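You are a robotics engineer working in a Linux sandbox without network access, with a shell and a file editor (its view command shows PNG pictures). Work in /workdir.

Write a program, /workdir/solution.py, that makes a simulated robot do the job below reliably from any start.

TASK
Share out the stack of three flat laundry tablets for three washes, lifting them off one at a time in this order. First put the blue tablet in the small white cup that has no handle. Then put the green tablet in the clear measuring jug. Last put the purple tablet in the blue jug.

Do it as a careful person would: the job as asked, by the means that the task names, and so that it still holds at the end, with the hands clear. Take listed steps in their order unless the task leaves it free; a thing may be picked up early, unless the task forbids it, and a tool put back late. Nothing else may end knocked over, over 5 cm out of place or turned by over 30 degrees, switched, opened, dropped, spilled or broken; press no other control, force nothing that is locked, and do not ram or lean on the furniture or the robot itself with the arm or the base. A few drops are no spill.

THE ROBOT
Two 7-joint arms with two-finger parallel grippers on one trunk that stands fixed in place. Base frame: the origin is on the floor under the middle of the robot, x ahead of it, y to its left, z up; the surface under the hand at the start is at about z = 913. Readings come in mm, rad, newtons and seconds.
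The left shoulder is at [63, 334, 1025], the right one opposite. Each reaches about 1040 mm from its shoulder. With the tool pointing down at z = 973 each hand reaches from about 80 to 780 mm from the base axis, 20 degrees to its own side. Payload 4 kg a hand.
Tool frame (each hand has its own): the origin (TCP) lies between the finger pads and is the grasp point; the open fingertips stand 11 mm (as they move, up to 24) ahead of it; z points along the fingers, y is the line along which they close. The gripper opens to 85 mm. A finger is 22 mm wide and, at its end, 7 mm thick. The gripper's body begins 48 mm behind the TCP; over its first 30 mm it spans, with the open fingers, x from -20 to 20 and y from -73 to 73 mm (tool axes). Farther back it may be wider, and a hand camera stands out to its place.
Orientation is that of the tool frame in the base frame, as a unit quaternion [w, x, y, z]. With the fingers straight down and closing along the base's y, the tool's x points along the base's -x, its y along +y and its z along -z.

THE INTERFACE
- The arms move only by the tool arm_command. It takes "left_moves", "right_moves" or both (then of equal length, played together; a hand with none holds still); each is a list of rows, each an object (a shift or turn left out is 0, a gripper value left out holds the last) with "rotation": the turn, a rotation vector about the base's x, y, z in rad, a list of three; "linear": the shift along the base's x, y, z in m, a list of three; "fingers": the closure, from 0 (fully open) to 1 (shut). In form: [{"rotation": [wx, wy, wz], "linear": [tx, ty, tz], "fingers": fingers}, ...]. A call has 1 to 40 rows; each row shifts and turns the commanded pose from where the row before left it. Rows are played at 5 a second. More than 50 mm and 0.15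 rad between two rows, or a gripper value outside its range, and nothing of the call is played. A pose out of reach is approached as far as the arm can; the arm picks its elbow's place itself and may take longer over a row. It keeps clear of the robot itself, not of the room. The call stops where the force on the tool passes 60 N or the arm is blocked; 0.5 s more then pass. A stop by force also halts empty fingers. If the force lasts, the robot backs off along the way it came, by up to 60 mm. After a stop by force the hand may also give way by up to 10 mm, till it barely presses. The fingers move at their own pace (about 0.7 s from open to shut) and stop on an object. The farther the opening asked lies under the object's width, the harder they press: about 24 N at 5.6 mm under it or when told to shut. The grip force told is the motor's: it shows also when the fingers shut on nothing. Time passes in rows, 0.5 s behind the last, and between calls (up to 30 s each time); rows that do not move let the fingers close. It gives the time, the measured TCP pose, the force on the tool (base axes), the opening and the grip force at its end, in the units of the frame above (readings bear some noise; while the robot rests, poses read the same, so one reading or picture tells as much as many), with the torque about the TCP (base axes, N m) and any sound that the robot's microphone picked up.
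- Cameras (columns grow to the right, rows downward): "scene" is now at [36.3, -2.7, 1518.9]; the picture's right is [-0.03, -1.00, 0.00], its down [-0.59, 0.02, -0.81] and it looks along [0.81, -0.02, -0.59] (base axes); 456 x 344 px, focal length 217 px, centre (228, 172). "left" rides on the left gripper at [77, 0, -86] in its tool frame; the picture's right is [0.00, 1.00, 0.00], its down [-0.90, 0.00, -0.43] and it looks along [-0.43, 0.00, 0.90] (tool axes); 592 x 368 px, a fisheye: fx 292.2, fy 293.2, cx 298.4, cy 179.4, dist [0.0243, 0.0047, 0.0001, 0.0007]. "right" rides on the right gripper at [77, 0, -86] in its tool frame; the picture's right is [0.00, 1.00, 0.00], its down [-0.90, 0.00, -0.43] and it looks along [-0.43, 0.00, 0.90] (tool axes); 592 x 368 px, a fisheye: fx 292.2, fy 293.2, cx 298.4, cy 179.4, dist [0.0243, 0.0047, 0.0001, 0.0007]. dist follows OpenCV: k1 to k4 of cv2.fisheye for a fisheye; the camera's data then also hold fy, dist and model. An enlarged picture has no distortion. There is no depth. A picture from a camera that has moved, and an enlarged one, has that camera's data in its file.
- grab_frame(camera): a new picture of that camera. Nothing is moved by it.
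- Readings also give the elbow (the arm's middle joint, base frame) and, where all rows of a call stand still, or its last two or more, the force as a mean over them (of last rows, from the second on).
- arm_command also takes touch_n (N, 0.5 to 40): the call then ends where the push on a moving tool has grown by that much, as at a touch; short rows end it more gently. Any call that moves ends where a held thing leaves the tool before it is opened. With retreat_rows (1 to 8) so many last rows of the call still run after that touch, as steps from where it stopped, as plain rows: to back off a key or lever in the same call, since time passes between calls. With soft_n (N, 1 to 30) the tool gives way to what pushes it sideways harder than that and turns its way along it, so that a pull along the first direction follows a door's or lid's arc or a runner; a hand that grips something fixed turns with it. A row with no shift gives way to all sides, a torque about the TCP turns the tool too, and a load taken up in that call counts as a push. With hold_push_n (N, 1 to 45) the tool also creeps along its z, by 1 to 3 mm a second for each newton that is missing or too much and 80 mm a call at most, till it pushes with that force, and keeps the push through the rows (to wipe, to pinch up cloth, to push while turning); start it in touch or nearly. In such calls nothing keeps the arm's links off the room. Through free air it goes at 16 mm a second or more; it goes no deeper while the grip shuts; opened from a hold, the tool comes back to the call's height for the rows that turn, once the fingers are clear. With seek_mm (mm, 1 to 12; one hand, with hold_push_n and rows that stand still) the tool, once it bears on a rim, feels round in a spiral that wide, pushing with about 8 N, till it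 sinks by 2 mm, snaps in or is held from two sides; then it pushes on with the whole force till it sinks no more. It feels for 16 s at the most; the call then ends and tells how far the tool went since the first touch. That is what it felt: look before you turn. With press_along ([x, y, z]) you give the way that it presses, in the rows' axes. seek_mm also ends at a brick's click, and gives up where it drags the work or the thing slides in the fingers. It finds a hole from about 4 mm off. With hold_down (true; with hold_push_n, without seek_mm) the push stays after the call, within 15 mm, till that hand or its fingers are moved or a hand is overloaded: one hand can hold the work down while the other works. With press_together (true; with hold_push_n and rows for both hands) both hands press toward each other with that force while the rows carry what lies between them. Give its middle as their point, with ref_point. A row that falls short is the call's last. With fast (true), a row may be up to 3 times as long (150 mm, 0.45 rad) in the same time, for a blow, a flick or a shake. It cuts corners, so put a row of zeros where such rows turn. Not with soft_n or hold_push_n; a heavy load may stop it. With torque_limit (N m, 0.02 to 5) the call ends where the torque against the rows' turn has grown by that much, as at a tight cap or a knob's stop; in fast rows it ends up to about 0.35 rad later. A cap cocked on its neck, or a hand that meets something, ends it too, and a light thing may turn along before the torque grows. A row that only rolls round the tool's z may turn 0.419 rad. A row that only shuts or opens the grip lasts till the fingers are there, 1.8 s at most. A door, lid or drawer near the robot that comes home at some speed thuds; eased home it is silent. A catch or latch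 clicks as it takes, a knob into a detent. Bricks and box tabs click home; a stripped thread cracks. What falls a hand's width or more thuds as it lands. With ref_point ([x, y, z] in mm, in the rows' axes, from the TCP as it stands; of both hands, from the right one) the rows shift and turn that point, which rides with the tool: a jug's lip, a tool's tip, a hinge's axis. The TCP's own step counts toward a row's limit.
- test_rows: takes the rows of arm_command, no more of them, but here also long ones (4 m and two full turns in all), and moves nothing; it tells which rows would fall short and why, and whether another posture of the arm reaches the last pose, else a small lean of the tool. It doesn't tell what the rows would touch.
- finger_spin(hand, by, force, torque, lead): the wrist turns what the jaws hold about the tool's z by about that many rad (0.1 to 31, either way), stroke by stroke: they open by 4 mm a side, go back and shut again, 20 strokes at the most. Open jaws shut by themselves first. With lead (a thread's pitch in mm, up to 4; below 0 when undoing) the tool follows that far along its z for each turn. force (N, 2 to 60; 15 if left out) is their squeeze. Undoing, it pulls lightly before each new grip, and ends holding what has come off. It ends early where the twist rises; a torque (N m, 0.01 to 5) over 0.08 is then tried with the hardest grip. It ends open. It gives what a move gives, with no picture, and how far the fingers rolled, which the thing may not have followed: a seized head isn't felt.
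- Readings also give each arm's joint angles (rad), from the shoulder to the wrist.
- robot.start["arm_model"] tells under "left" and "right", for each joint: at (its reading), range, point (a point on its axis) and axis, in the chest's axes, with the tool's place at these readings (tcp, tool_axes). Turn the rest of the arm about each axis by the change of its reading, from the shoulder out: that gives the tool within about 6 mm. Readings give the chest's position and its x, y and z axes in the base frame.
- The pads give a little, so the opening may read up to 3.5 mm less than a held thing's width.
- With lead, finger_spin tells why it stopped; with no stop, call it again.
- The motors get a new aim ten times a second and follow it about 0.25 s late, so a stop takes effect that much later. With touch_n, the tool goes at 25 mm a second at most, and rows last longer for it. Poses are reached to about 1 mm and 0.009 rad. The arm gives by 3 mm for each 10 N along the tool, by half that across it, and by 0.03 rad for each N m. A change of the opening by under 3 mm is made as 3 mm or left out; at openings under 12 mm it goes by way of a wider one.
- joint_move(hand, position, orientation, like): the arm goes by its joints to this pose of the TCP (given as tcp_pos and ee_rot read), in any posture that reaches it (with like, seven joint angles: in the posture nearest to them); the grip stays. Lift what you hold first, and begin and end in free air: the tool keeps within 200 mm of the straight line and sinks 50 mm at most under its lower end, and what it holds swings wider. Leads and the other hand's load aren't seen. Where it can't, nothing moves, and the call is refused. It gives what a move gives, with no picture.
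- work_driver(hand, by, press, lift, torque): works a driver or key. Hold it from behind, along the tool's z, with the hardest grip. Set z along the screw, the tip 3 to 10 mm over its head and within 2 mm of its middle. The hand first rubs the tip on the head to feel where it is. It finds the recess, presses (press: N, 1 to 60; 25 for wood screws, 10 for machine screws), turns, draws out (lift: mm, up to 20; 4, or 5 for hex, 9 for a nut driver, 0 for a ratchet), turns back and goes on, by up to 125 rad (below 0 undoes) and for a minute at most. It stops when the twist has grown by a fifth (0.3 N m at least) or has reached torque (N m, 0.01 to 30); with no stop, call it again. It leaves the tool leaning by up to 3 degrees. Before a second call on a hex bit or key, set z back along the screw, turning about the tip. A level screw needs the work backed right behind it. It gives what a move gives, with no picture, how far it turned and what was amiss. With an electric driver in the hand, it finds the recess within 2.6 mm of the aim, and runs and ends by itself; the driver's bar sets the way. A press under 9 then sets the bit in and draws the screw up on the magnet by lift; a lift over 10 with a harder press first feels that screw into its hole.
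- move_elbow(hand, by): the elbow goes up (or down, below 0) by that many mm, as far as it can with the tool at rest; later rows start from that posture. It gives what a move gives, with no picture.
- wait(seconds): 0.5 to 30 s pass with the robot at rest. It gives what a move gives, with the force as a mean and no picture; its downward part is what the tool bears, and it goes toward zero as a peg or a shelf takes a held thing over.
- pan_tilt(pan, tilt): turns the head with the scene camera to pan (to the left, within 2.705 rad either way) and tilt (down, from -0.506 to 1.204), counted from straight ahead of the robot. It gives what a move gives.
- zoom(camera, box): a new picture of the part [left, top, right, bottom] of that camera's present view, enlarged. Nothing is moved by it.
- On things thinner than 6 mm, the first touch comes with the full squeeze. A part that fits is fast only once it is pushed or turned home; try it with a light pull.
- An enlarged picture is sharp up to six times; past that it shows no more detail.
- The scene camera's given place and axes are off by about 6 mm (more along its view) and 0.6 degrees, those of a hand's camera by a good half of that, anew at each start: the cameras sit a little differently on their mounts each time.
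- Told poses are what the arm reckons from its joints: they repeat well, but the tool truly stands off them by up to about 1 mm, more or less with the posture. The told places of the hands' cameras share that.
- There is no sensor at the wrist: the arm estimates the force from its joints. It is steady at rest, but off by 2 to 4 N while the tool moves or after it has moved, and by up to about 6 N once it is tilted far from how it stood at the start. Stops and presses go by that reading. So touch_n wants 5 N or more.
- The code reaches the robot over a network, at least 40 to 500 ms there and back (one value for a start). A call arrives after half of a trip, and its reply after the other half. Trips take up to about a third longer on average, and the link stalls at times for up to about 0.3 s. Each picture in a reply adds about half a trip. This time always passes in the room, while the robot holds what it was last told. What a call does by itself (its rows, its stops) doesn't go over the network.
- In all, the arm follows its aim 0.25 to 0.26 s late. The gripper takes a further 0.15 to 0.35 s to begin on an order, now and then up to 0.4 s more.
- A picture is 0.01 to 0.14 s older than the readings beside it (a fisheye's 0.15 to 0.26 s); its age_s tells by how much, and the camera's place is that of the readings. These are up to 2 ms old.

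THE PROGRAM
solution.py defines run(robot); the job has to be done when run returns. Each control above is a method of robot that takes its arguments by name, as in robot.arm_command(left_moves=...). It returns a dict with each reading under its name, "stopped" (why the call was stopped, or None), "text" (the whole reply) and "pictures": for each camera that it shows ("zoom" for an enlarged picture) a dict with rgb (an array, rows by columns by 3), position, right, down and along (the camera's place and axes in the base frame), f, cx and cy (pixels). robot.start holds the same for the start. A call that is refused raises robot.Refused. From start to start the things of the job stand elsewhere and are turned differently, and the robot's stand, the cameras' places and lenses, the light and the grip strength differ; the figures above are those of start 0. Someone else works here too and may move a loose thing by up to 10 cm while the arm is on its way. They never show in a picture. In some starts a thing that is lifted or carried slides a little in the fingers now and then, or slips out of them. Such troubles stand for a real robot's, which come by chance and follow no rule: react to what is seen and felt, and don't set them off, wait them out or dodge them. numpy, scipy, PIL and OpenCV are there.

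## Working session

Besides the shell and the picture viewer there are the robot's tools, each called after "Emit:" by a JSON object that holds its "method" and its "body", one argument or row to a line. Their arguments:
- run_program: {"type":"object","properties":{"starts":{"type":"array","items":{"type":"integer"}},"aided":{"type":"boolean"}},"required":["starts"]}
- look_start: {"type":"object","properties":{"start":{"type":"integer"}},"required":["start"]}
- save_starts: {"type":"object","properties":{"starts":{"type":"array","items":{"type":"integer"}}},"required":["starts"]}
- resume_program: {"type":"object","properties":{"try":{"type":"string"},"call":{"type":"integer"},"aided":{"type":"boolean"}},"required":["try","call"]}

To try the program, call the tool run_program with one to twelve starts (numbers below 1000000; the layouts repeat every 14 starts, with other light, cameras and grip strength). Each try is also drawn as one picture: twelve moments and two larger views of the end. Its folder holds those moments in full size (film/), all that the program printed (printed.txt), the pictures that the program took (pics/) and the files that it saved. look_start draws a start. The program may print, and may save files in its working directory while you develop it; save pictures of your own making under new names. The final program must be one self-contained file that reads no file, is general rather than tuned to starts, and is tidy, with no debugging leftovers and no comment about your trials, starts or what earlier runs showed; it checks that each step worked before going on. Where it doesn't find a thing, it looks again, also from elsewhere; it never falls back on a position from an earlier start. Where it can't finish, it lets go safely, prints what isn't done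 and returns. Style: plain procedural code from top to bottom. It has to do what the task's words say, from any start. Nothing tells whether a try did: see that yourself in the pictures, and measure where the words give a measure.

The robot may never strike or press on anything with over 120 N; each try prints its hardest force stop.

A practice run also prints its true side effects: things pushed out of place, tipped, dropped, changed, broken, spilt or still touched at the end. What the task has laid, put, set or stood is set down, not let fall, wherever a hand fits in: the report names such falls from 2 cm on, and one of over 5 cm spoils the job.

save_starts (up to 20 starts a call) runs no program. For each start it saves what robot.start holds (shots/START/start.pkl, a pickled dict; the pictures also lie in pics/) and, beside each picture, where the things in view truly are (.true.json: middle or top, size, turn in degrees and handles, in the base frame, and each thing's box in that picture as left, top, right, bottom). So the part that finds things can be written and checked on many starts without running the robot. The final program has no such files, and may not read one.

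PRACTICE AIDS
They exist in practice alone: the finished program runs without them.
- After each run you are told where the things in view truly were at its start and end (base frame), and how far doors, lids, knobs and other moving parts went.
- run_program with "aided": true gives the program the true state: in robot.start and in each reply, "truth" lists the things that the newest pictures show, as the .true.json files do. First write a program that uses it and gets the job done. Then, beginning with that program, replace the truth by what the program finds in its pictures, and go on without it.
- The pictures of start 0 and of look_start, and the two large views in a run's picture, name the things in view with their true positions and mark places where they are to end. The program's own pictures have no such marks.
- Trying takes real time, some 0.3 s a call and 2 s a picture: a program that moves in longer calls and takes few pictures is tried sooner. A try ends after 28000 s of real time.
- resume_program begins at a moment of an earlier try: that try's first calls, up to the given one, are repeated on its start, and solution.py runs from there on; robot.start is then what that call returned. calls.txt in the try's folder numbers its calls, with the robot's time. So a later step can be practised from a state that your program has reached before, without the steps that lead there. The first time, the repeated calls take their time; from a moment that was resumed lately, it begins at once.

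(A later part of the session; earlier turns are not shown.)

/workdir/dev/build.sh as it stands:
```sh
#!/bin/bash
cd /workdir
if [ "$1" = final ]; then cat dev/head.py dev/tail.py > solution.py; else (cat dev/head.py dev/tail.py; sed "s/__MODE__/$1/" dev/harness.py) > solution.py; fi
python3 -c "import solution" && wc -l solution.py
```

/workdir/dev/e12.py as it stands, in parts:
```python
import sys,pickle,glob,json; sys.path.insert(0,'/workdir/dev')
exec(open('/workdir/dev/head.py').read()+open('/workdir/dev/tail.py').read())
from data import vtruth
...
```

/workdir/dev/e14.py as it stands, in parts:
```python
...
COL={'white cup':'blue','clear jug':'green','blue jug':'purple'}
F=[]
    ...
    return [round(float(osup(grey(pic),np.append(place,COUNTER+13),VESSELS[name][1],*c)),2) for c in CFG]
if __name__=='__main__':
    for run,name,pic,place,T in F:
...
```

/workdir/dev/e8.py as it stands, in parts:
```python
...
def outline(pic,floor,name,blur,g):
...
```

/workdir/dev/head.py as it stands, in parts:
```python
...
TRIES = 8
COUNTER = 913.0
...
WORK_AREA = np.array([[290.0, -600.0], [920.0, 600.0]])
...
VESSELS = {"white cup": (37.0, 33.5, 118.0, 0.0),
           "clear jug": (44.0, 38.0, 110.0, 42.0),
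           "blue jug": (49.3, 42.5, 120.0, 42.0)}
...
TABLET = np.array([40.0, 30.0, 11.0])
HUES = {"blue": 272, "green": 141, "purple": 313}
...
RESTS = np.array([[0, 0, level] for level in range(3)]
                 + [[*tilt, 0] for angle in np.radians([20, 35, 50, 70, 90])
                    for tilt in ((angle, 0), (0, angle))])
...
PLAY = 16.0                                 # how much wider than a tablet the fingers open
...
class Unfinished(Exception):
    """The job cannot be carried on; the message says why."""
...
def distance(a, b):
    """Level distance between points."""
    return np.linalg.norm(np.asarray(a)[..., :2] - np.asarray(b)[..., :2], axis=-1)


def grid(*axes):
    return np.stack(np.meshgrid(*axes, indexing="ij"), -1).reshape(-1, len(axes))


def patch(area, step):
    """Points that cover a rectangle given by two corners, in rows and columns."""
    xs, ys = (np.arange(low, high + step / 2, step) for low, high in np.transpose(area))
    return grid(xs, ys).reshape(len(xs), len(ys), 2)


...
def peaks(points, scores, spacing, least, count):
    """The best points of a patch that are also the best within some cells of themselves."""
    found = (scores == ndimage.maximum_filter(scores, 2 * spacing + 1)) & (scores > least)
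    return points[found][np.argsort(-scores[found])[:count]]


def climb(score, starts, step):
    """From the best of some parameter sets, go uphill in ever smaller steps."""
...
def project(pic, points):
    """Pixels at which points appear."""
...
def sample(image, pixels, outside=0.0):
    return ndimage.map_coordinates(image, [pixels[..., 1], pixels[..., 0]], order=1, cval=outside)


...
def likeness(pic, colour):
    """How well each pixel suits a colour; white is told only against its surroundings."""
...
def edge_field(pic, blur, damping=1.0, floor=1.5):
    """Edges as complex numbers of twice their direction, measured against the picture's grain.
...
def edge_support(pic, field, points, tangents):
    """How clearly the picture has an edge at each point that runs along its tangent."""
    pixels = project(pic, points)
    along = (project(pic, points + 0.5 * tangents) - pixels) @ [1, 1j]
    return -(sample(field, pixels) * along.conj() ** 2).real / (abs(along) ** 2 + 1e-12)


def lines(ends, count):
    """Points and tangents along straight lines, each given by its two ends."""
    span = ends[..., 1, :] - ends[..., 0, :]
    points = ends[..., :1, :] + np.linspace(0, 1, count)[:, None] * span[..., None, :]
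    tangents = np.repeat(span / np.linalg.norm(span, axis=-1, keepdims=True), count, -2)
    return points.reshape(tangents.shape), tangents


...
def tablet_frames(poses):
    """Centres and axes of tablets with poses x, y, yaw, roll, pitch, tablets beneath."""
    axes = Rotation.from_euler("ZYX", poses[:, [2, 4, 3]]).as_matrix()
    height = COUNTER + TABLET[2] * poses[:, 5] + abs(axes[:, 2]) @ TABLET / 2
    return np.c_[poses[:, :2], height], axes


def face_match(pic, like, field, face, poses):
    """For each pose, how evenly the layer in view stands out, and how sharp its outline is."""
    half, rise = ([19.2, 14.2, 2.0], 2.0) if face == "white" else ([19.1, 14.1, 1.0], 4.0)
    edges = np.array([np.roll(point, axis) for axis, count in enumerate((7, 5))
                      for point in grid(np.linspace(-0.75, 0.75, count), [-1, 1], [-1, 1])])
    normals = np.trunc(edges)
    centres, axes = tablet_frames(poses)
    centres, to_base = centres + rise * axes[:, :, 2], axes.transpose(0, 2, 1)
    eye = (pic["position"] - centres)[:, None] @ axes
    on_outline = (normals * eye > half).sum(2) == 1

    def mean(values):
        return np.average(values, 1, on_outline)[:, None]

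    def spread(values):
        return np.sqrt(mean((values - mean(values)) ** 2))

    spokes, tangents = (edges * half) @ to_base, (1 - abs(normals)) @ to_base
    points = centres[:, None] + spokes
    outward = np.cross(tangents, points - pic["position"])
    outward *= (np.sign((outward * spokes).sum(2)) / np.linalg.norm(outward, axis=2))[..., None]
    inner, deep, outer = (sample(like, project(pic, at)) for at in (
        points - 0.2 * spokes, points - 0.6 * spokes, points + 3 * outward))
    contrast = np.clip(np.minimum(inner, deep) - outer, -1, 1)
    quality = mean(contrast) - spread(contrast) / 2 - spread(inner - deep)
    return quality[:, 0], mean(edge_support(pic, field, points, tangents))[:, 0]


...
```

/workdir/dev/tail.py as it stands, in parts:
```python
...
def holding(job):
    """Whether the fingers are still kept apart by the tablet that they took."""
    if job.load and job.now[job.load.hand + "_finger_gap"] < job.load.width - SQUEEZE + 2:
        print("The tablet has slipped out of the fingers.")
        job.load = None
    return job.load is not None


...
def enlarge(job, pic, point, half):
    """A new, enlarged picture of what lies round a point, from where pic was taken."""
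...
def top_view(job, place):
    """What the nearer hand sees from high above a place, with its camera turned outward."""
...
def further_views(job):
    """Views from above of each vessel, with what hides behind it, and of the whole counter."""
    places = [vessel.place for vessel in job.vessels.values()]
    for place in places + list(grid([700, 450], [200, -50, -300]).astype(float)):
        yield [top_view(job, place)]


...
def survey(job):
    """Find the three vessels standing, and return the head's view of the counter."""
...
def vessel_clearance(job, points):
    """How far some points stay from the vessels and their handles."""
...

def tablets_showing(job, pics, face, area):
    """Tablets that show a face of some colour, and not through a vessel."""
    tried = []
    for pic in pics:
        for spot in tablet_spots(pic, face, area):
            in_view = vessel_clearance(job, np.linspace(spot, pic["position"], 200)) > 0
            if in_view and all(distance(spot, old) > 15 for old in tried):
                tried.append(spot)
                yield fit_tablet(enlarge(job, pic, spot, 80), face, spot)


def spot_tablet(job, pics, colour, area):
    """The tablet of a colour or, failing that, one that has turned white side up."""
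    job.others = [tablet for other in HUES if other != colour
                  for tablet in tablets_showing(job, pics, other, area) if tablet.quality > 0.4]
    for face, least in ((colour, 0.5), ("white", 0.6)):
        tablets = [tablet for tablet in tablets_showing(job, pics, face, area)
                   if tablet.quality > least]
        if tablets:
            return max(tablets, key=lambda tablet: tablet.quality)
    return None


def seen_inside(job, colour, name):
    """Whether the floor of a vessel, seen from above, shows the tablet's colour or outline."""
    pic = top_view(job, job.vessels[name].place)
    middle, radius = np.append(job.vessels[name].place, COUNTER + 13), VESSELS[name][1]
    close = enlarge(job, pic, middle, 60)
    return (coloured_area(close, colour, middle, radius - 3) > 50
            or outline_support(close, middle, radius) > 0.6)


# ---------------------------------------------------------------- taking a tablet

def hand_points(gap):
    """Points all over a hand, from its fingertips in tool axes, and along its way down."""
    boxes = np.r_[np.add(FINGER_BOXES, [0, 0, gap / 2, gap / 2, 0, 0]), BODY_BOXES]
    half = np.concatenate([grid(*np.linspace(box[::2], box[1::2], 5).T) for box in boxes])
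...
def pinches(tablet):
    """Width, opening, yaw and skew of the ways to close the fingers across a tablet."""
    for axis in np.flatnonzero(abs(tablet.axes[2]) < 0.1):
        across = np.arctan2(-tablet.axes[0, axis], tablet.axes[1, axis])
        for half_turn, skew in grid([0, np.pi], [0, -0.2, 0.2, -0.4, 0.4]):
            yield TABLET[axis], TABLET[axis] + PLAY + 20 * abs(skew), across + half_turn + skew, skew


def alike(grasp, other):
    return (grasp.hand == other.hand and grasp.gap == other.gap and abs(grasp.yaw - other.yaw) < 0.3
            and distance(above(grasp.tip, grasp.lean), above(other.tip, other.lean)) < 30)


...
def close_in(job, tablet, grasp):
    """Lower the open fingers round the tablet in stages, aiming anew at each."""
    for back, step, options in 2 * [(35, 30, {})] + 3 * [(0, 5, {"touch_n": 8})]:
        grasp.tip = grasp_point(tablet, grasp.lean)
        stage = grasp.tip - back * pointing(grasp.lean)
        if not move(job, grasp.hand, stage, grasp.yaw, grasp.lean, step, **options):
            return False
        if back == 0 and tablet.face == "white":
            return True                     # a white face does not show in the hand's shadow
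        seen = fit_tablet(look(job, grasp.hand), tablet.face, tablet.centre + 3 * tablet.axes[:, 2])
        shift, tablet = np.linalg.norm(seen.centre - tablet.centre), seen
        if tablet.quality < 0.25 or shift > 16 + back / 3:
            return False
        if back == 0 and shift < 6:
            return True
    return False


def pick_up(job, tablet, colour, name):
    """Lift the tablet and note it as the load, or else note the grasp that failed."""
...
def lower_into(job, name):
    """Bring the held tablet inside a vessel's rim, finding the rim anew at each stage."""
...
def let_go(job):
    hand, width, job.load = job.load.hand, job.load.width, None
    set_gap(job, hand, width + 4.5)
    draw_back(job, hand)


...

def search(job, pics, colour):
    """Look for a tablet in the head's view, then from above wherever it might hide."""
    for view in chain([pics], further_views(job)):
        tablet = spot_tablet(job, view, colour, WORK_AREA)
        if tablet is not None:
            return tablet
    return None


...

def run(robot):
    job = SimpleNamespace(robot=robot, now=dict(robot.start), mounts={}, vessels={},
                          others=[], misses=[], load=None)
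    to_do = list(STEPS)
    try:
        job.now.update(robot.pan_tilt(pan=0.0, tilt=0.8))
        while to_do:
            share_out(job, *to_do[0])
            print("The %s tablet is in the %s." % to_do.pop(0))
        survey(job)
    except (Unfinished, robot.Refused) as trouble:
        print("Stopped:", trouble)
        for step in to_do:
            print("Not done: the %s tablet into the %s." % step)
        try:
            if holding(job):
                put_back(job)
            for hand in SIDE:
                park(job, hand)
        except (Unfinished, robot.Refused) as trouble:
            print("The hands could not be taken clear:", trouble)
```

```bash
cd /workdir && cp dev/head.py dev/head_v2.py && cp dev/tail.py dev/tail_v2.py && python3 - <<'E'
p='dev/head.py'; s=open(p).read()
old=s[s.index("def face_match"):]
new='''def face_match(pic, like, field, poses):
    """For each pose, how evenly the coloured layer stands out, and how sharp its outline is."""
    half = np.array([19.1, 14.1, 1.0])
    edges = np.array([np.roll(point, axis) for axis, count in enumerate((7, 5))
                      for point in grid(np.linspace(-0.75, 0.75, count), [-1, 1], [-1, 1])])
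    normals = np.trunc(edges)
    centres, axes = tablet_frames(poses)
    centres, to_base = centres + 4 * axes[:, :, 2], axes.transpose(0, 2, 1)
    eye = (pic["position"] - centres)[:, None] @ axes
    on_outline = (normals * eye > half).sum(2) == 1

    def mean(values):
        return np.average(values, 1, on_outline)[:, None]

    def spread(values):
        return np.sqrt(mean((values - mean(values)) ** 2))

    spokes, tangents = (edges * half) @ to_base, (1 - abs(normals)) @ to_base
    points = centres[:, None] + spokes
    outward = np.cross(tangents, points - pic["position"])
    outward *= (np.sign((outward * spokes).sum(2)) / np.linalg.norm(outward, axis=2))[..., None]
    inner, deep, outer = (sample(like, project(pic, at)) for at in (
        points - 0.2 * spokes, points - 0.6 * spokes, points + 3 * outward))
    contrast = np.minimum(inner, deep) - outer
    quality = mean(contrast) - spread(contrast) / 2 - spread(inner - deep)
    return quality[:, 0], mean(edge_support(pic, field, points, tangents))[:, 0]


def fit_coloured(pic, colour, spot):
    """Pose and quality of the tablet that best explains a colour seen in line with a spot."""
    like, field = likeness(pic, colour), edge_field(pic, 0.8, 0.6, 6)

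    def score(poses):
        quality, sharpness = face_match(pic, like, field, poses)
        lies_flat = ~poses[:, 3:5].any(1)
        return quality + 0.5 * np.log1p(np.maximum(sharpness, 0)) + 0.1 * lies_flat

    sight = spot - pic["position"]
    shifts = grid([-3, 0, 3], [-3, 0, 3], np.radians(np.arange(0, 360, 12)))
    fits = []
    for rest in RESTS:
        poses = np.c_[shifts, np.tile(rest, (len(shifts), 1))]
        centres, axes = tablet_frames(poses)
        faces = centres + 3 * axes[:, :, 2]
        seen = spot + sight * (faces[:, 2:] - spot[2]) / sight[2]
        poses[:, :2] += (seen - 3 * axes[:, :, 2])[:, :2]
        fits.append(climb(score, poses, [1, 1, 0.06, 0, 0, 0]))
    pose, _ = max(fits, key=lambda fit: fit[1])
    (quality,), (sharpness,) = face_match(pic, like, field, pose[None])
    return pose, quality * np.clip(sharpness / 2.5, 0, 1)


def fit_outline(pic, field, middle, span):
    """Place, yaw and support of the flat tablet near a point whose four edges show best."""
    sides = np.array([[[-0.75, 1, 0], [0.75, 1, 0]], [[1, -0.65, 0], [1, 0.65, 0]]])
    points, tangents = lines(np.r_[sides, -sides] * (TABLET / 2 - 0.8), 8)

    def score(poses):
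        to_base = Rotation.from_euler("z", -poses[:, 2:]).as_matrix()
        centres = poses[:, None] * [1, 1, 0] + [0, 0, middle[2]]
        support = edge_support(pic, field, centres + points @ to_base, tangents @ to_base)
        by_side = support.reshape(-1, 4, 8).mean(2)
        return (by_side.mean(1) + by_side.min(1)) / 2

    shifts = np.arange(-span, span, 1.2)
    poses = grid(middle[0] + shifts, middle[1] + shifts, np.radians(np.arange(0, 180, 5)))
    return climb(score, poses[distance(poses, middle) < span], [0.6, 0.6, 0.04])


def coloured_area(pic, colour, middle, radius):
    """The square millimetres within a circle, however dimly lit, that have a colour."""
    span = np.arange(-radius, radius)
    points = middle + grid(span, span, [0])
    pixels = project(pic, points[distance(points, middle) < radius])
    rgb = cv2.GaussianBlur(pic["rgb"].astype(np.float32), (0, 0), 2)
    gain = max(110 / np.median(sample(rgb.mean(2), pixels, 110) + 1), 1)
    like = likeness(dict(pic, rgb=np.minimum(gain * rgb, 255)), colour)
    return np.sum(sample(like, pixels) > 0.5)


def fit_upturned(pic, spot):
    """Pose and quality of a tablet that lies white side up: an outline with no colour in it."""
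    top = np.append(spot[:2], COUNTER + TABLET[2])
    pose, support = fit_outline(pic, edge_field(pic, 1.0), top, 18)
    top[:2] = pose[:2]
    blank = all(coloured_area(pic, colour, top, 12) < 200 for colour in HUES)
    return np.r_[pose, RESTS[0]], blank * (2 * support - 0.9)


def fit_tablet(pic, face, spot):
    pose, quality = fit_upturned(pic, spot) if face == "white" else fit_coloured(pic, face, spot)
    (centre,), (axes,) = tablet_frames(pose[None])
    return SimpleNamespace(face=face, centre=centre, axes=axes, quality=quality)


def tablet_spots(pic, face, area):
    """Points just above the counter in line with patches of a colour and a tablet's size."""
    places = patch(area + [[-40], [40]], 2)
    points = np.dstack([places, np.full(places.shape[:2], COUNTER + TABLET[2])])
    like = likeness(pic, face) * (pic["rgb"].max(2) > 45)
    plan = sample(like, project(pic, points), np.median(like))
    blur, radius, share, least = 4, 17, 75, 0.12
    if face == "white":
        # Unlike a patch of glare, a white face has a thin shadow all round it.
        plan = ndimage.minimum_filter(plan, 7)
        blur, radius, share, least = 2, 12, 90, 0.25
    ring = cv2.circle(np.zeros((37, 37), np.uint8), (18, 18), radius, 1)
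    scores = (cv2.GaussianBlur(plan, (0, 0), blur)
              - ndimage.percentile_filter(plan, share, footprint=ring))
    return peaks(points[20:-20, 20:-20], scores[20:-20, 20:-20], 10, least, 6)
'''
s=s.replace(old,new); open(p,'w').write(s)
E
cd dev && cat > e19.py <<'E'
import sys,pickle,glob; sys.path.insert(0,'/workdir/dev')
from head import *
rows=[]
for d in sorted(glob.glob('/workdir/runs/0[01][01349]*')):
    try: L=pickle.load(open(d+'/log.pkl','rb'))
    except Exception: continue
    for i,e in enumerate(L):
        for face,spot,fit in e.get('fits',[]):
            if face=='white' or fit['quality']<0.4 or not e['truth'] or 'dist' in e['pic']: continue
            c=fit['centre']; T=[t for t in e['truth'] if t['name']=='laundry tablet' and distance(t['centre'],c)<32]
            pts=c+fit['axes'][:,2]*5+grid([-10,0,10],[-7,0,7],[0])@fit['axes'].T
            px=project(e['pic'],pts); v=float(np.median(sample(e['pic']['rgb'].max(2).astype(float),px)))
            rows.append((bool(T),face,round(v),round(float(fit['quality']),2),d[-3:],i,c.round().astype(int).tolist(),int(e['pic']['position'][2])))
for r in sorted(r for r in rows if not r[0])[:7]: print(r)
for r in sorted((r for r in rows if r[0]),key=lambda r:r[2])[:10]: print(r)
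E
python3 e19.py
```

```text
(False, 'blue', 33, 0.42, '353', 59, [320, -326, 928], 1361)
(False, 'blue', 33, 0.66, '353', 78, [313, -322, 933], 1360)
(False, 'blue', 33, 0.68, '353', 96, [311, -323, 933], 1361)
(False, 'blue', 40, 0.42, '353', 116, [314, -321, 928], 1360)
(False, 'blue', 41, 0.74, '353', 154, [314, -322, 933], 1361)
(False, 'blue', 41, 0.85, '353', 136, [309, -326, 928], 1360)
(False, 'blue', 150, 0.74, '353', 58, [704, 157, 929], 1361)
(True, 'blue', 30, 0.59, '314', 42, [597, 203, 926], 1353)
(True, 'blue', 34, 0.83, '300', 19, [589, 206, 918], 1359)
(True, 'purple', 71, 0.9, '310', 149, [529, -329, 933], 1350)
(True, 'purple', 87, 1.0, '315', 338, [648, -286, 918], 1357)
(True, 'green', 89, 1.0, '315', 284, [740, -26, 928], 1361)
(True, 'purple', 100, 1.0, '312', 105, [850, -219, 918], 1358)
(True, 'green', 100, 1.0, '354', 85, [536, 15, 918], 1184)
(True, 'green', 106, 1.0, '354', 25, [537, 20, 930], 1190)
(True, 'green', 109, 1.0, '313', 105, [724, -100, 918], 1359)
(True, 'purple', 111, 1.0, '354', 213, [522, -176, 918], 1197)
```

```bash
cd /workdir && python3 - <<'E'
p='dev/tail.py'; s=open(p).read()
def rep(a,b):
    global s
    assert s.count(a)==1,(s.count(a),a); s=s.replace(a,b)
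old=s[s.index("def tablets_showing"):s.index("\n\n# ---------------------------------------------------------------- taking a tablet")]
rep(old,'''def tablets_showing(job, pics, face, area):
    """Tablets that show a face of some colour, and not through a vessel."""
    tried = []
    for pic in pics:
        spots = list(tablet_spots(pic, face, area))
        if face == "white":
            # Glare can leave nothing of it but an outline, so try where it is expected too.
            spots.append(np.append(area.mean(0), COUNTER + TABLET[2]))
        for spot in spots:
            in_view = vessel_clearance(job, np.linspace(spot, pic["position"], 200)) > 5
            if in_view and all(distance(spot, old) > 12 for old in tried):
                tried.append(spot)
                yield fit_tablet(enlarge(job, pic, spot, 80), face, spot)


def spot_tablet(job, pics, colour, area):
    """The tablet of a colour or, failing that, one that has turned white side up."""
    job.others = [tablet for other in HUES if other != colour
                  for tablet in tablets_showing(job, pics, other, area) if tablet.quality > 0.4]
    for face in (colour, "white"):
        tablets = [tablet for tablet in tablets_showing(job, pics, face, area)
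                   if tablet.quality > 0.5]
        if tablets:
            return max(tablets, key=lambda tablet: tablet.quality)
    return None


def seen_inside(job, colour, name):
    """Whether the floor of a vessel, seen from above, shows the tablet's colour or outline."""
    pic = top_view(job, job.vessels[name].place)
    middle, radius = np.append(job.vessels[name].place, COUNTER + 13), VESSELS[name][1]
    close = enlarge(job, pic, middle, 60)
    if coloured_area(close, colour, middle, radius - 3) > 50:
        return True
    grey = dict(close, rgb=close["rgb"].mean(2, keepdims=True).repeat(3, 2))
    return fit_outline(grey, edge_field(grey, 3.5, floor=0.7), middle, radius - 14)[1] > 0.6
''')
rep('''            yield TABLET[axis], TABLET[axis] + PLAY + 20 * abs(skew), across + half_turn + skew, skew
''','''            gap = max(TABLET[axis], TABLET[1]) + PLAY + 20 * abs(skew)
            yield TABLET[axis], gap, across + half_turn + skew, skew
''')
rep('''        if back == 0 and tablet.face == "white":
            return True                     # a white face does not show in the hand's shadow
''','')
rep("if back == 0 and shift < 6:","if back == 0 and shift < (grasp.gap - grasp.width) / 2 - 2:")
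rep('''    return (grasp.hand == other.hand and grasp.gap == other.gap and abs(grasp.yaw - other.yaw) < 0.3
            and distance(''','''    return (grasp.hand == other.hand and grasp.gap == other.gap
            and abs(grasp.yaw - other.yaw) < 0.3
            and distance(''')
old=s[s.index("def search("):s.index("def run(")]
rep(old,'''def search(job, views, colour):
    """The tablet as the first of some views to show it has it."""
    tablets = (spot_tablet(job, view, colour, WORK_AREA) for view in views)
    return next(filter(None, tablets), None)


def share_out(job, colour, name):
    """Get one tablet into its vessel, starting afresh whenever a step has not worked."""
    released = False
    for _ in range(TRIES):
        pics = survey(job)
        if not holding(job):
            tablet = search(job, chain([pics], [] if released else further_views(job)), colour)
            if tablet is None:
                # A vessel can be too dark to see into. Then it must do that the tablet
                # was let go inside its rim and does not show on the counter.
                if released or seen_inside(job, colour, name):
                    return
                raise Unfinished(f"the {colour} tablet is not to be found")
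            pick_up(job, tablet, colour, name)
        if job.load:
            released = holding(job) and lower_into(job, name)
            if released:
                let_go(job)
            if not holding(job) and seen_inside(job, colour, name):
                return
    raise Unfinished(f"the {colour} tablet could not be brought to the {name}")


''')
open(p,'w').write(s)
E
sed -i 's/ outline_support / fit_outline /' dev/harness.py
cd dev && cat > e15.py <<'E'
from e14 import *
def job(i):
    run,name,pic,place,T=F[i]; m=np.append(place,COUNTER+13); r=VESSELS[name][1]; g=grey(pic)
    return int(coloured_area(pic,COL[name],m,r-3)), round(float(fit_outline(g,edge_field(g,3.5,floor=0.7),m,r-14)[1]),2)
if __name__=='__main__':
    R=Pool(2).map(job,range(len(F)))
    ok=[(a>50 or o>0.6) for a,o in R]
    print(len(F),'wrong:',[(f[0],f[1],f[4],r) for f,r,k in zip(F,R,ok) if k!=bool(f[4])])
    print('empty',sorted(r[0] for f,r in zip(F,R) if not f[4])[-4:],sorted(r[1] for f,r in zip(F,R) if not f[4])[-4:])
    print('full',sorted((r for f,r in zip(F,R) if f[4]))[:14])
E
python3 e15.py; python3 wdata.py | awk '{ if ($4>0.9 && ($7<0.75 || $9>4)) print }' | head -40; cd ..; dev/build.sh flip
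```

```text
112 wrong: []
empty [0, 0, 0, 0] [0.46, 0.47, 0.48, 0.54]
full [(0, 0.67), (0, 0.72), (0, 0.84), (0, 0.88), (0, 0.92), (0, 0.93), (0, 0.99), (0, 0.99), (0, 0.99), (0, 0.99), (0, 0.99), (0, 0.99), (0, 1.0), (164, 0.61)]
101 17 headz 1.71 z1503 q 1.00 err 15 dz 0 cand [] 1
101 18 hand 1.05 z1177 q 1.07 err 5 dz 0 cand [0] 1
101 19 hand 1.83 z1057 q 1.00 err 6 dz 0 cand [0] 2
101 20 hand 2.21 z1026 q 0.86 err 7 dz 0 cand [0] 2
101 34 headz 1.71 z1503 q 1.03 err 11 dz 0 cand [0] 1
101 35 hand 1.02 z1194 q 1.07 err 5 dz 0 cand [0] 3
101 36 hand 1.82 z1058 q 1.00 err 7 dz 0 cand [0] 3
101 37 hand 2.20 z1025 q 0.65 err 6 dz 0 cand [2] 3
350 26 headz 2.15 z1503 q 1.07 err 7 dz 0 cand [0] 1
351 53 headz 2.15 z1503 q 0.98 err 8 dz 0 cand [0] 1
352 88 headz 2.13 z1503 q 1.04 err 14 dz 0 cand [0] 1
355 134 headz 2.15 z1503 q 1.00 err 7 dz 0 cand [0] 1
350 53 headz 2.15 z1503 q 1.07 err 7 dz 0 cand [0] 1
351 37 headz 2.15 z1503 q 1.01 err 8 dz 0 cand [0] 1
351 39 hand 1.05 z1195 q 0.43 err 1 dz 0 cand [] 0
351 123 hand 1.71 z1048 q -0.40 err 16 dz 0 cand [] 1
351 127 headz 1.42 z1503 q 0.91 err 9 dz 0 cand [0] 1
351 135 headz 1.98 z1503 q 1.02 err 9 dz 0 cand [0] 1
351 136 headz 2.14 z1503 q 1.01 err 9 dz 0 cand [0] 2
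354 126 headz 2.11 z1503 q 1.05 err 15 dz 0 cand [] 1
354 127 hand 1.02 z1196 q 0.54 err 2 dz 0 cand [0] 1
354 145 hand 1.00 z1192 q 0.65 err 1 dz 0 cand [] 1
354 146 handz 2.46 z1192 q -0.23 err 2 dz 0 cand [2] 4
354 163 hand 1.76 z1080 q 0.67 err 3 dz 0 cand [] 5
926 solution.py
```

Emit:
{"method": "run_program", "body": {
  "starts": [351,353,354,357],
  "aided": true
}}

```text
start 351: the program ran to its end; ended at 365 s after 274 calls; force stops 0; side effects: none; picture: runs/015_start351/film.png
truly, at the start (base frame, mm): laundry tablet middle [480.0, 20.0, 940.0], turned 180.0 degrees; dosing cup middle [576.0, 209.0, 972.0], turned -77.0 degrees; laundry tablet middle [480.0, 20.0, 929.0], turned 180.0 degrees; measuring jug middle [707.0, 79.0, 968.0], turned 90.0 degrees; laundry tablet middle [480.0, 20.0, 918.0], turned 180.0 degrees; catch jug middle [686.0, -308.0, 973.0], turned -65.0 degrees; cold tap handle middle [724.0, 290.0, 1038.0], turned to 0.0 degrees (shut 0.0, open 180.0)
truly, at the end (base frame, mm): dosing cup middle [576.0, 206.0, 972.0], turned -76.0 degrees; laundry tablet middle [710.0, 62.0, 922.0], turned 69.0 degrees; measuring jug middle [707.0, 79.0, 968.0], turned 90.0 degrees; laundry tablet middle [681.0, -293.0, 922.0], turned 174.0 degrees; catch jug middle [686.0, -308.0, 973.0], turned -65.0 degrees
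truly, parts that move: cold tap handle turns from 0 (shut) to 180 (open) degrees: 0 at the start, 0 to 0 on the way, 0 at the end; detergent drawer slides from 0 (shut) to 150 (open) mm: 0 at the start, 0 to 0 on the way, 0 at the end; washer extra rinse button slides from 0 (shut) to 3 (open) mm: -0 at the start, -0 to -0 on the way, -0 at the end; stain remover trigger turns from 0 (shut) to 24 (open) degrees: -0 at the start, -0 to -0 on the way, -0 at the end; hot tap handle turns from 0 (shut) to 180 (open) degrees: 0 at the start, 0 to 0 on the way, 0 at the end; washer programme dial turns from 0 (shut) to 300 (open) degrees: 0 at the start, 0 to 0 on the way, 0 at the end
 [dropped blue: flip at [ 492 -129 1044]]
The tablet has slipped out of the fingers.
The blue tablet is in the white cup.
 [dropped green: flip at [ 452  103 1028]]
The tablet has slipped out of the fingers.
The green tablet is in the clear jug.
 [dropped purple: flip at [ 509 -100 1015]]
The tablet has slipped out of the fingers.
The tablet has slipped out of the fingers.
The purple tablet is in the blue jug.

start 353: the program ran to its end; ended at 406 s after 295 calls; force stops 0; side effects: none; picture: runs/015_start353/film.png
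truly, at the start (base frame, mm): laundry tablet middle [530.0, 70.0, 940.0], turned 180.0 degrees; dosing cup middle [835.0, 272.0, 972.0], turned -68.0 degrees; laundry tablet middle [530.0, 70.0, 929.0], turned 180.0 degrees; measuring jug middle [791.0, -121.0, 968.0], turned 129.0 degrees; laundry tablet middle [530.0, 70.0, 918.0], turned 180.0 degrees; catch jug middle [728.0, 101.0, 973.0], turned 110.0 degrees
truly, at the end (base frame, mm): dosing cup middle [834.0, 272.0, 972.0], turned -70.0 degrees; laundry tablet middle [811.0, -126.0, 922.0], turned 162.0 degrees; measuring jug middle [793.0, -122.0, 968.0], turned 128.0 degrees; laundry tablet middle [749.0, 84.0, 922.0], turned -106.0 degrees; catch jug middle [728.0, 101.0, 973.0], turned 110.0 degrees
truly, parts that move: cold tap handle turns from 0 (shut) to 180 (open) degrees: 0 at the start, 0 to 0 on the way, 0 at the end; detergent drawer slides from 0 (shut) to 150 (open) mm: 0 at the start, 0 to 0 on the way, 0 at the end; washer spin speed button slides from 0 (shut) to 3 (open) mm: -0 at the start, -0 to -0 on the way, -0 at the end; washer extra rinse button slides from 0 (shut) to 3 (open) mm: -0 at the start, -0 to -0 on the way, -0 at the end; stain remover trigger turns from 0 (shut) to 24 (open) degrees: -0 at the start, -0 to -0 on the way, -0 at the end; hot tap handle turns from 0 (shut) to 180 (open) degrees: 0 at the start, 0 to 0 on the way, 0 at the end
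 [dropped blue: flip at [ 606  -25 1052]]
The tablet has slipped out of the fingers.
The blue tablet is in the white cup.
 [dropped green: flip at [ 571  134 1058]]
The tablet has slipped out of the fingers.
The green tablet is in the clear jug.
 [dropped purple: flip at [ 464  111 1056]]
The tablet has slipped out of the fingers.
The purple tablet is in the blue jug.

start 354: the program ran to its end; ended at 284 s after 224 calls; force stops 0; side effects: none; picture: runs/015_start354/film.png
truly, at the start (base frame, mm): laundry tablet middle [530.0, 20.0, 940.0], turned 180.0 degrees; dosing cup middle [658.0, 135.0, 972.0], turned 52.0 degrees; laundry tablet middle [530.0, 20.0, 929.0], turned 180.0 degrees; measuring jug middle [684.0, -33.0, 968.0], turned -152.0 degrees; laundry tablet middle [530.0, 20.0, 918.0], turned 180.0 degrees; catch jug middle [820.0, -209.0, 973.0], turned 164.0 degrees
truly, at the end (base frame, mm): dosing cup middle [659.0, 135.0, 972.0], turned 52.0 degrees; laundry tablet middle [701.0, -17.0, 922.0], turned 37.0 degrees; measuring jug middle [683.0, -32.0, 968.0], turned -152.0 degrees; laundry tablet middle [849.0, -217.0, 922.0], turned -90.0 degrees; catch jug middle [819.0, -209.0, 973.0], turned 164.0 degrees
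truly, parts that move: cold tap handle turns from 0 (shut) to 180 (open) degrees: 0 at the start, 0 to 0 on the way, 0 at the end; detergent drawer slides from 0 (shut) to 150 (open) mm: 0 at the start, 0 to 0 on the way, 0 at the end; washer spin speed button slides from 0 (shut) to 3 (open) mm: -0 at the start, -0 to -0 on the way, -0 at the end; washer extra rinse button slides from 0 (shut) to 3 (open) mm: -0 at the start, -0 to -0 on the way, -0 at the end; washer start button slides from 0 (shut) to 3 (open) mm: -0 at the start, -0 to -0 on the way, -0 at the end; stain remover trigger turns from 0 (shut) to 24 (open) degrees: -0 at the start, -0 to -0 on the way, -0 at the end; hot tap handle turns from 0 (shut) to 180 (open) degrees: 0 at the start, 0 to 0 on the way, 0 at the end; washer programme dial turns from 0 (shut) to 300 (open) degrees: 0 at the start, 0 to 0 on the way, 0 at the end
 [dropped blue: flip at [ 447   89 1038]]
The tablet has slipped out of the fingers.
The blue tablet is in the white cup.
 [dropped green: flip at [ 570 -212 1048]]
The tablet has slipped out of the fingers.
The green tablet is in the clear jug.
 [dropped purple: flip at [ 462 -200 1009]]
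The tablet has slipped out of the fingers.
The purple tablet is in the blue jug.

start 357: the program ran to its end; ended at 349 s after 284 calls; force stops 0; side effects: none; picture: runs/015_start357/film.png
truly, at the start (base frame, mm): laundry tablet middle [480.0, 20.0, 940.0], turned 180.0 degrees; dosing cup middle [671.0, 103.0, 972.0], turned 26.0 degrees; laundry tablet middle [480.0, 20.0, 929.0], turned 180.0 degrees; measuring jug middle [735.0, -56.0, 968.0], turned -78.0 degrees; laundry tablet middle [480.0, 20.0, 918.0], turned 180.0 degrees; catch jug middle [660.0, -298.0, 973.0], turned -20.0 degrees; cold tap handle middle [724.0, 290.0, 1038.0], turned to 0.0 degrees (shut 0.0, open 180.0)
truly, at the end (base frame, mm): dosing cup middle [672.0, 103.0, 972.0], turned 25.0 degrees; laundry tablet middle [722.0, -37.0, 922.0], turned -36.0 degrees; measuring jug middle [736.0, -56.0, 968.0], turned -78.0 degrees; laundry tablet middle [649.0, -294.0, 922.0], turned -9.0 degrees; catch jug middle [660.0, -298.0, 973.0], turned -20.0 degrees
truly, parts that move: cold tap handle turns from 0 (shut) to 180 (open) degrees: 0 at the start, 0 to 0 on the way, 0 at the end; detergent drawer slides from 0 (shut) to 150 (open) mm: 0 at the start, 0 to 0 on the way, 0 at the end; washer spin speed button slides from 0 (shut) to 3 (open) mm: -0 at the start, -0 to -0 on the way, -0 at the end; washer extra rinse button slides from 0 (shut) to 3 (open) mm: -0 at the start, -0 to -0 on the way, -0 at the end; stain remover trigger turns from 0 (shut) to 24 (open) degrees: -0 at the start, -0 to -0 on the way, -0 at the end; hot tap handle turns from 0 (shut) to 180 (open) degrees: 0 at the start, 0 to 0 on the way, 0 at the end
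 [dropped blue: flip at [ 556   -1 1043]]
The tablet has slipped out of the fingers.
The blue tablet is in the white cup.
 [dropped green: flip at [ 493  106 1034]]
The tablet has slipped out of the fingers.
The green tablet is in the clear jug.
 [dropped purple: flip at [ 439  -46 1062]]
The tablet has slipped out of the fingers.
The purple tablet is in the blue jug.
```

```bash
cd /workdir && for d in runs/015*; do echo $d; grep -E "seen_inside|close_in|lower_into" $d/trace.txt | sed -E 's/\{[^}]*\}//g' | tr '\n' ';' | cut -c1-900; echo; done; python3 dev/fails.py '015*'; dev/build.sh final; awk 'length>100' solution.py; python3 -m pyflakes solution.py
```

```text
runs/015_start351
24 close_in(,) -> True;32 lower_into(white cup) -> False;38 seen_inside(blue,white cup) -> False;69 close_in(,) -> True;78 lower_into(white cup) -> True;86 seen_inside(blue,white cup) -> True;107 close_in(,) -> True;115 lower_into(clear jug) -> False;121 seen_inside(green,clear jug) -> False;145 close_in(,) -> True;154 lower_into(clear jug) -> True;161 seen_inside(green,clear jug) -> True;184 close_in(,) -> True;192 lower_into(blue jug) -> False;198 seen_inside(purple,blue jug) -> False;220 close_in(,) -> True;227 seen_inside(purple,blue jug) -> False;248 close_in(,) -> True;257 lower_into(blue jug) -> True;264 seen_inside(purple,blue jug) -> True;

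runs/015_start353
19 close_in(,) -> True;27 lower_into(white cup) -> False;32 seen_inside(blue,white cup) -> False;73 close_in(,) -> True;82 lower_into(white cup) -> True;89 seen_inside(blue,white cup) -> False;132 close_in(,) -> True;140 lower_into(clear jug) -> False;145 seen_inside(green,clear jug) -> False;166 close_in(,) -> True;175 lower_into(clear jug) -> True;183 seen_inside(green,clear jug) -> True;196 close_in(,) -> False;216 close_in(,) -> True;224 lower_into(blue jug) -> False;229 seen_inside(purple,blue jug) -> False;259 close_in(,) -> True;268 lower_into(blue jug) -> True;275 seen_inside(purple,blue jug) -> True;

runs/015_start354
20 close_in(,) -> True;28 lower_into(white cup) -> False;34 seen_inside(blue,white cup) -> False;60 close_in(,) -> True;69 lower_into(white cup) -> True;76 seen_inside(blue,white cup) -> True;94 close_in(,) -> True;102 lower_into(clear jug) -> False;107 seen_inside(green,clear jug) -> False;133 close_in(,) -> True;142 lower_into(clear jug) -> True;150 seen_inside(green,clear jug) -> True;168 close_in(,) -> True;176 lower_into(blue jug) -> False;182 seen_inside(purple,blue jug) -> False;200 close_in(,) -> True;209 lower_into(blue jug) -> True;216 seen_inside(purple,blue jug) -> True;

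runs/015_start357
22 close_in(,) -> True;30 lower_into(white cup) -> False;36 seen_inside(blue,white cup) -> False;64 close_in(,) -> False;100 close_in(,) -> True;109 lower_into(white cup) -> True;116 seen_inside(blue,white cup) -> True;136 close_in(,) -> True;144 lower_into(clear jug) -> False;150 seen_inside(green,clear jug) -> False;180 close_in(,) -> True;189 lower_into(clear jug) -> True;197 seen_inside(green,clear jug) -> True;217 close_in(,) -> True;225 lower_into(blue jug) -> False;230 seen_inside(purple,blue jug) -> False;258 close_in(,) -> True;267 lower_into(blue jug) -> True;274 seen_inside(purple,blue jug) -> True;

353 196 close [532.1  69.3 918.5] [('purple', [526.0, 76.0, 932.0], 0.0)] [] 
357 64 close [553.4 -15.6 918.5] [('white', [553.0, -2.0, 918.0], -0.18)] [] 
848 solution.py
python3.13: No module named pyflakes
```

View /workdir/view/a.png

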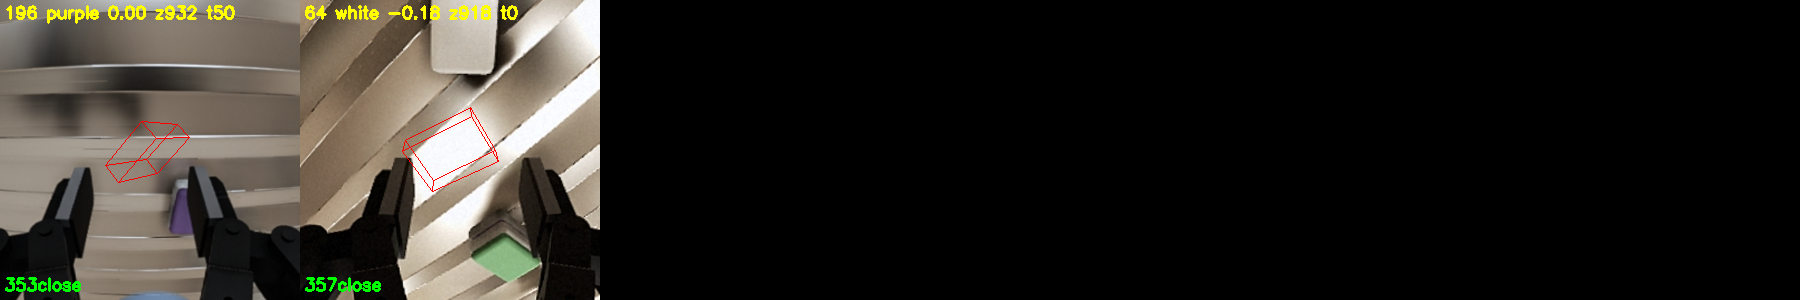

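```bash
cd /workdir && grep -nE "^(8[2-9]|19[0-7]) " runs/015_start353/trace.txt | cut -c1-330; echo; grep -E "^(5[5-9]|6[0-5]) " runs/015_start357/trace.txt | cut -c1-300
```

```text
183:82 look(left) -> pic49
184:82 fit_vessel(pic49,white cup,arr) -> ([838.4, 271.7],0.69)
185:82 follow_vessel(pic49,white cup,120) -> 0.77
186:82 lower_into(white cup) -> True
187:83 set_gap(left,44.50) -> None gap 43.9 stop None at [839.3, 271.3, 1026.6] elbow [392.8, 343.9, 1282.0]
188:84 move(left,[825.2, 272.3, 1056.6],0.09,[0.44, -0.03],10,None) -> True gap 43.9 stop None at [825.1, 272.9, 1056.7] elbow [381.0, 344.1, 1296.0]
189:85 move(left,[811.8, 273.8, 1085.0],0.09,[0.44, -0.03],30,None) -> True gap 43.9 stop None at [812.3, 274.1, 1085.1] elbow [371.9, 343.0, 1306.9]
190:86 move(left,[752.5, 278.9, 1230.0],0.09,[0.44, -0.03],40,None) -> True gap 43.9 stop None at [752.0, 278.7, 1229.3] elbow [301.9, 348.3, 1369.2]
191:87 move(left,[837.0, 271.8, 1230.0],3.06,[0.75, -0.06],40,55) -> True gap 55.1 stop None at [837.1, 270.4, 1229.7] elbow [323.1, 317.9, 1353.0]
192:88 look(left) -> pic50
193:88 fit_vessel(pic50,white cup,arr) -> ([837.0, 270.1],0.93)
194:88 follow_vessel(pic50,white cup,25) -> 2.08
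195:89 enlarge(pic50,[837.0, 270.1, 926.0],60) -> pic51
196:89 fit_outline(pic51,arr,[837.0, 270.1, 926.0],19.50) -> ([827.1, 274.1, 1.7],0.55)
197:89 seen_inside(blue,white cup) -> False
410:190 enlarge(pic112,[845.0, -145.0, 973.0],120) -> pic116
411:190 fit_vessel(pic116,white cup,arr) -> ([837.5, -146.9],0.30)
412:190 fit_vessel(pic116,clear jug,arr) -> ([841.7, -143.3],0.46)
413:190 fit_vessel(pic116,blue jug,arr) -> ([826.3, -136.1],0.30)
414:191 enlarge(pic112,[556.0, 70.0, 924.0],80) -> pic117
415:191 fit_tablet(pic117,purple,[556.0, 70.0, 924.0]) -> {face=purple centre=[546.9, 69.5, 929.5] quality=1.00 up=[0.0, 0.0, 1.0] x=[1.0, 0.01]}
416:191 spot_tablet((pic112,pic113),purple,[[290.0, -600.0], [920.0, 600.0]]) -> {face=purple centre=[546.9, 69.5, 929.5] quality=1.00 up=[0.0, 0.0, 1.0] x=[1.0, 0.01]}
417:191 search(<itertools.chain object at 0x7f4f6e9749d0>,purple) -> {face=purple centre=[546.9, 69.5, 929.5] quality=1.00 up=[0.0, 0.0, 1.0] x=[1.0, 0.01]}
418:191 plan_grasp({face=purple centre=[546.9, 69.5, 929.5] quality=1.00 up=[0.0, 0.0, 1.0] x=[1.0, 0.01]},blue jug) -> {hand=left width=30.00 gap=46.00 tip=[546.9, 69.5, 926.5] yaw=0.01 lean=[0.0, 0.0] cost=1.97}
419:192 move(left,[546.9, 69.5, 1085.0],0.01,[0.0, 0.0],40,46.00) -> True gap 45.9 stop None at [548.3, 68.2, 1084.6] elbow [314.9, 270.2, 1354.3]
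420:193 look(left) -> pic118
421:194 enlarge(pic118,[530.9, 69.5, 924.0],80) -> pic119
422:194 fit_tablet(pic119,purple,[530.9, 69.5, 924.0]) -> {face=purple centre=[532.1, 69.3, 918.5] quality=1.00 up=[0.0, 0.0, 1.0] x=[1.0, 0.01]}
423:194 spot_tablet((pic118),purple,[[416.9, -60.5], [676.9, 199.5]]) -> {face=purple centre=[532.1, 69.3, 918.5] quality=1.00 up=[0.0, 0.0, 1.0] x=[1.0, 0.01]}
424:194 plan_grasp({face=purple centre=[532.1, 69.3, 918.5] quality=1.00 up=[0.0, 0.0, 1.0] x=[1.0, 0.01]},blue jug) -> {hand=left width=30.00 gap=46.00 tip=[532.1, 69.3, 915.5] yaw=0.02 lean=[0.0, 0.0] cost=1.97}
425:195 move(left,[532.1, 69.3, 950.5],0.02,[0.0, 0.0],30,None) -> True gap 45.9 stop None at [532.2, 70.5, 950.2] elbow [319.0, 292.0, 1354.1]
426:196 look(left) -> pic120
427:196 fit_tablet(pic120,purple,[532.1, 69.3, 921.5]) -> {face=purple centre=[526.4, 75.5, 931.9] quality=0.00 up=[-0.77, 0.0, 0.64] x=[0.38, 0.52]}
428:196 close_in({face=purple centre=[532.1, 69.3, 918.5] quality=1.00 up=[0.0, 0.0, 1.0] x=[1.0, 0.01]},{hand=left width=30.00 gap=46.00 tip=[532.1, 69.3, 915.5] yaw=0.02 lean=[0.0, 0.0] cost=1.97}) -> False
429:197 move(left,[532.1, 70.5, 980.2],0.01,[0.0, 0.0],10,None) -> True gap 45.9 stop None at [531.7, 70.1, 980.3] elbow [312.0, 292.0, 1358.9]

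55 enlarge(pic19,[312.0, 118.0, 924.0],80) -> pic34
55 fit_outline(pic34,arr,[312.0, 118.0, 924.0],18) -> ([297.4, 115.7, 3.1],0.22)
55 fit_tablet(pic34,white,[312.0, 118.0, 924.0]) -> {face=white centre=[297.4, 115.7, 918.5] quality=-0.45 up=[0.0, 0.0, 1.0] x=[-1.0, 0.08]}
56 enlarge(pic19,[476.0, 22.0, 924.0],80) -> pic35
56 fit_outline(pic35,arr,[476.0, 22.0, 924.0],18) -> ([465.1, 17.3, 1.5],0.51)
56 fit_tablet(pic35,white,[476.0, 22.0, 924.0]) -> {face=white centre=[465.1, 17.3, 918.5] quality=0.12 up=[0.0, 0.0, 1.0] x=[0.08, 1.0]}
57 enlarge(pic19,[306.0, -138.0, 924.0],80) -> pic36
57 fit_outline(pic36,arr,[306.0, -138.0, 924.0],18) -> ([297.6, -124.6, 3.1],0.19)
57 fit_tablet(pic36,white,[306.0, -138.0, 924.0]) -> {face=white centre=[297.6, -124.6, 918.5] quality=-0.53 up=[0.0, 0.0, 1.0] x=[-1.0, 0.08]}
57 spot_tablet((pic18,pic19),blue,[[290.0, -600.0], [920.0, 600.0]]) -> {face=white centre=[561.4, -14.5, 918.5] quality=0.98 up=[0.0, 0.0, 1.0] x=[-0.69, 0.73]}
57 search(<itertools.chain object at 0x7fa5fe6ede40>,blue) -> {face=white centre=[561.4, -14.5, 918.5] quality=0.98 up=[0.0, 0.0, 1.0] x=[-0.69, 0.73]}
57 plan_grasp({face=white centre=[561.4, -14.5, 918.5] quality=0.98 up=[0.0, 0.0, 1.0] x=[-0.69, 0.73]},white cup) -> {hand=left width=30.00 gap=46.00 tip=[561.4, -14.5, 915.5] yaw=2.33 lean=[-0.0, 0.0] cost=1.96}
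58 move(left,[561.4, -14.5, 1085.0],2.33,[-0.0, 0.0],40,46.00) -> True gap 46.1 stop None at [561.3, -14.8, 1084.2] elbow [300.0, 173.1, 1333.1]
59 look(left) -> pic37
60 enlarge(pic37,[473.4, 23.5, 924.0],80) -> pic38
60 fit_tablet(pic38,green,[473.4, 23.5, 924.0]) -> {face=green centre=[479.4, 21.3, 929.5] quality=1.00 up=[0.0, 0.0, 1.0] x=[1.0, 0.0]}
61 enlarge(pic37,[555.4, -14.5, 924.0],80) -> pic39
61 fit_outline(pic39,arr,[555.4, -14.5, 924.0],18) -> ([553.4, -15.6, 2.4],0.88)
61 fit_tablet(pic39,white,[555.4, -14.5, 924.0]) -> {face=white centre=[553.4, -15.6, 918.5] quality=0.87 up=[0.0, 0.0, 1.0] x=[-0.71, 0.7]}
62 enlarge(pic37,[509.4, 59.5, 924.0],80) -> pic40
62 fit_outline(pic40,arr,[509.4, 59.5, 924.0],18) -> ([505.6, 52.9, 1.2],0.29)
62 fit_tablet(pic40,white,[509.4, 59.5, 924.0]) -> {face=white centre=[505.6, 52.9, 918.5] quality=-0.33 up=[0.0, 0.0, 1.0] x=[0.37, 0.93]}
62 spot_tablet((pic37),blue,[[431.4, -144.5], [691.4, 115.5]]) -> {face=white centre=[553.4, -15.6, 918.5] quality=0.87 up=[0.0, 0.0, 1.0] x=[-0.71, 0.7]}
62 plan_grasp({face=white centre=[553.4, -15.6, 918.5] quality=0.87 up=[0.0, 0.0, 1.0] x=[-0.71, 0.7]},white cup) -> {hand=left width=30.00 gap=46.00 tip=[553.4, -15.6, 915.5] yaw=2.37 lean=[-0.0, 0.0] cost=1.97}
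63 move(left,[553.4, -15.6, 950.5],2.37,[-0.0, 0.0],30,None) -> True gap 46.1 stop None at [552.4, -15.2, 951.7] elbow [301.1, 171.0, 1331.2]
64 look(left) -> pic41
64 fit_outline(pic41,arr,[553.4, -15.6, 924.0],18) -> ([553.1, -2.4, 1.3],0.36)
64 fit_tablet(pic41,white,[553.4, -15.6, 921.5]) -> {face=white centre=[553.1, -2.4, 918.5] quality=-0.18 up=[0.0, 0.0, 1.0] x=[0.26, 0.97]}
64 close_in({face=white centre=[553.4, -15.6, 918.5] quality=0.87 up=[0.0, 0.0, 1.0] x=[-0.71, 0.7]},{hand=left width=30.00 gap=46.00 tip=[553.4, -15.6, 915.5] yaw=2.37 lean=[-0.0, 0.0] cost=1.97}) -> False
65 move(left,[552.3, -15.1, 981.7],2.36,[0.0, -0.01],10,None) -> True gap 46.1 stop None at [553.6, -15.2, 981.5] elbow [299.0, 172.2, 1332.8]
```

```bash
cd /workdir/dev && cat > e20.py <<'E'
import sys,pickle; sys.path.insert(0,'/workdir/dev')
from head import *
L=pickle.load(open('/workdir/runs/015_start353/log.pkl','rb')); p=L[51]['pic']; m=np.array([837.0,270.1,926]); print(L[51]['truth'] and [(t['name'],t['centre'],t['tilt']) for t in L[51]['truth']])
print(coloured_area(p,'blue',m,30.5))
rgb=p['rgb']; g=np.clip(cv2.GaussianBlur(rgb.astype(np.float32),(0,0),2)*5,0,255).astype(np.uint8)
cv2.imwrite('/workdir/view/a.png',np.hstack([rgb,g])[...,::-1])
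print(rgb.shape, rgb[170:200,280:310].reshape(-1,3).mean(0))
E
python3 e20.py
```

```text
Traceback (most recent call last):
  File "/workdir/dev/e20.py", line 3, in <module>
    L=pickle.load(open('/workdir/runs/015_start353/log.pkl','rb')); p=L[51]['pic']; m=np.array([837.0,270.1,926]); print(L[51]['truth'] and [(t['name'],t['centre'],t['tilt']) for t in L[51]['truth']])
                                                                                                                                                                    ~^^^^^^^^
KeyError: 'tilt'
```

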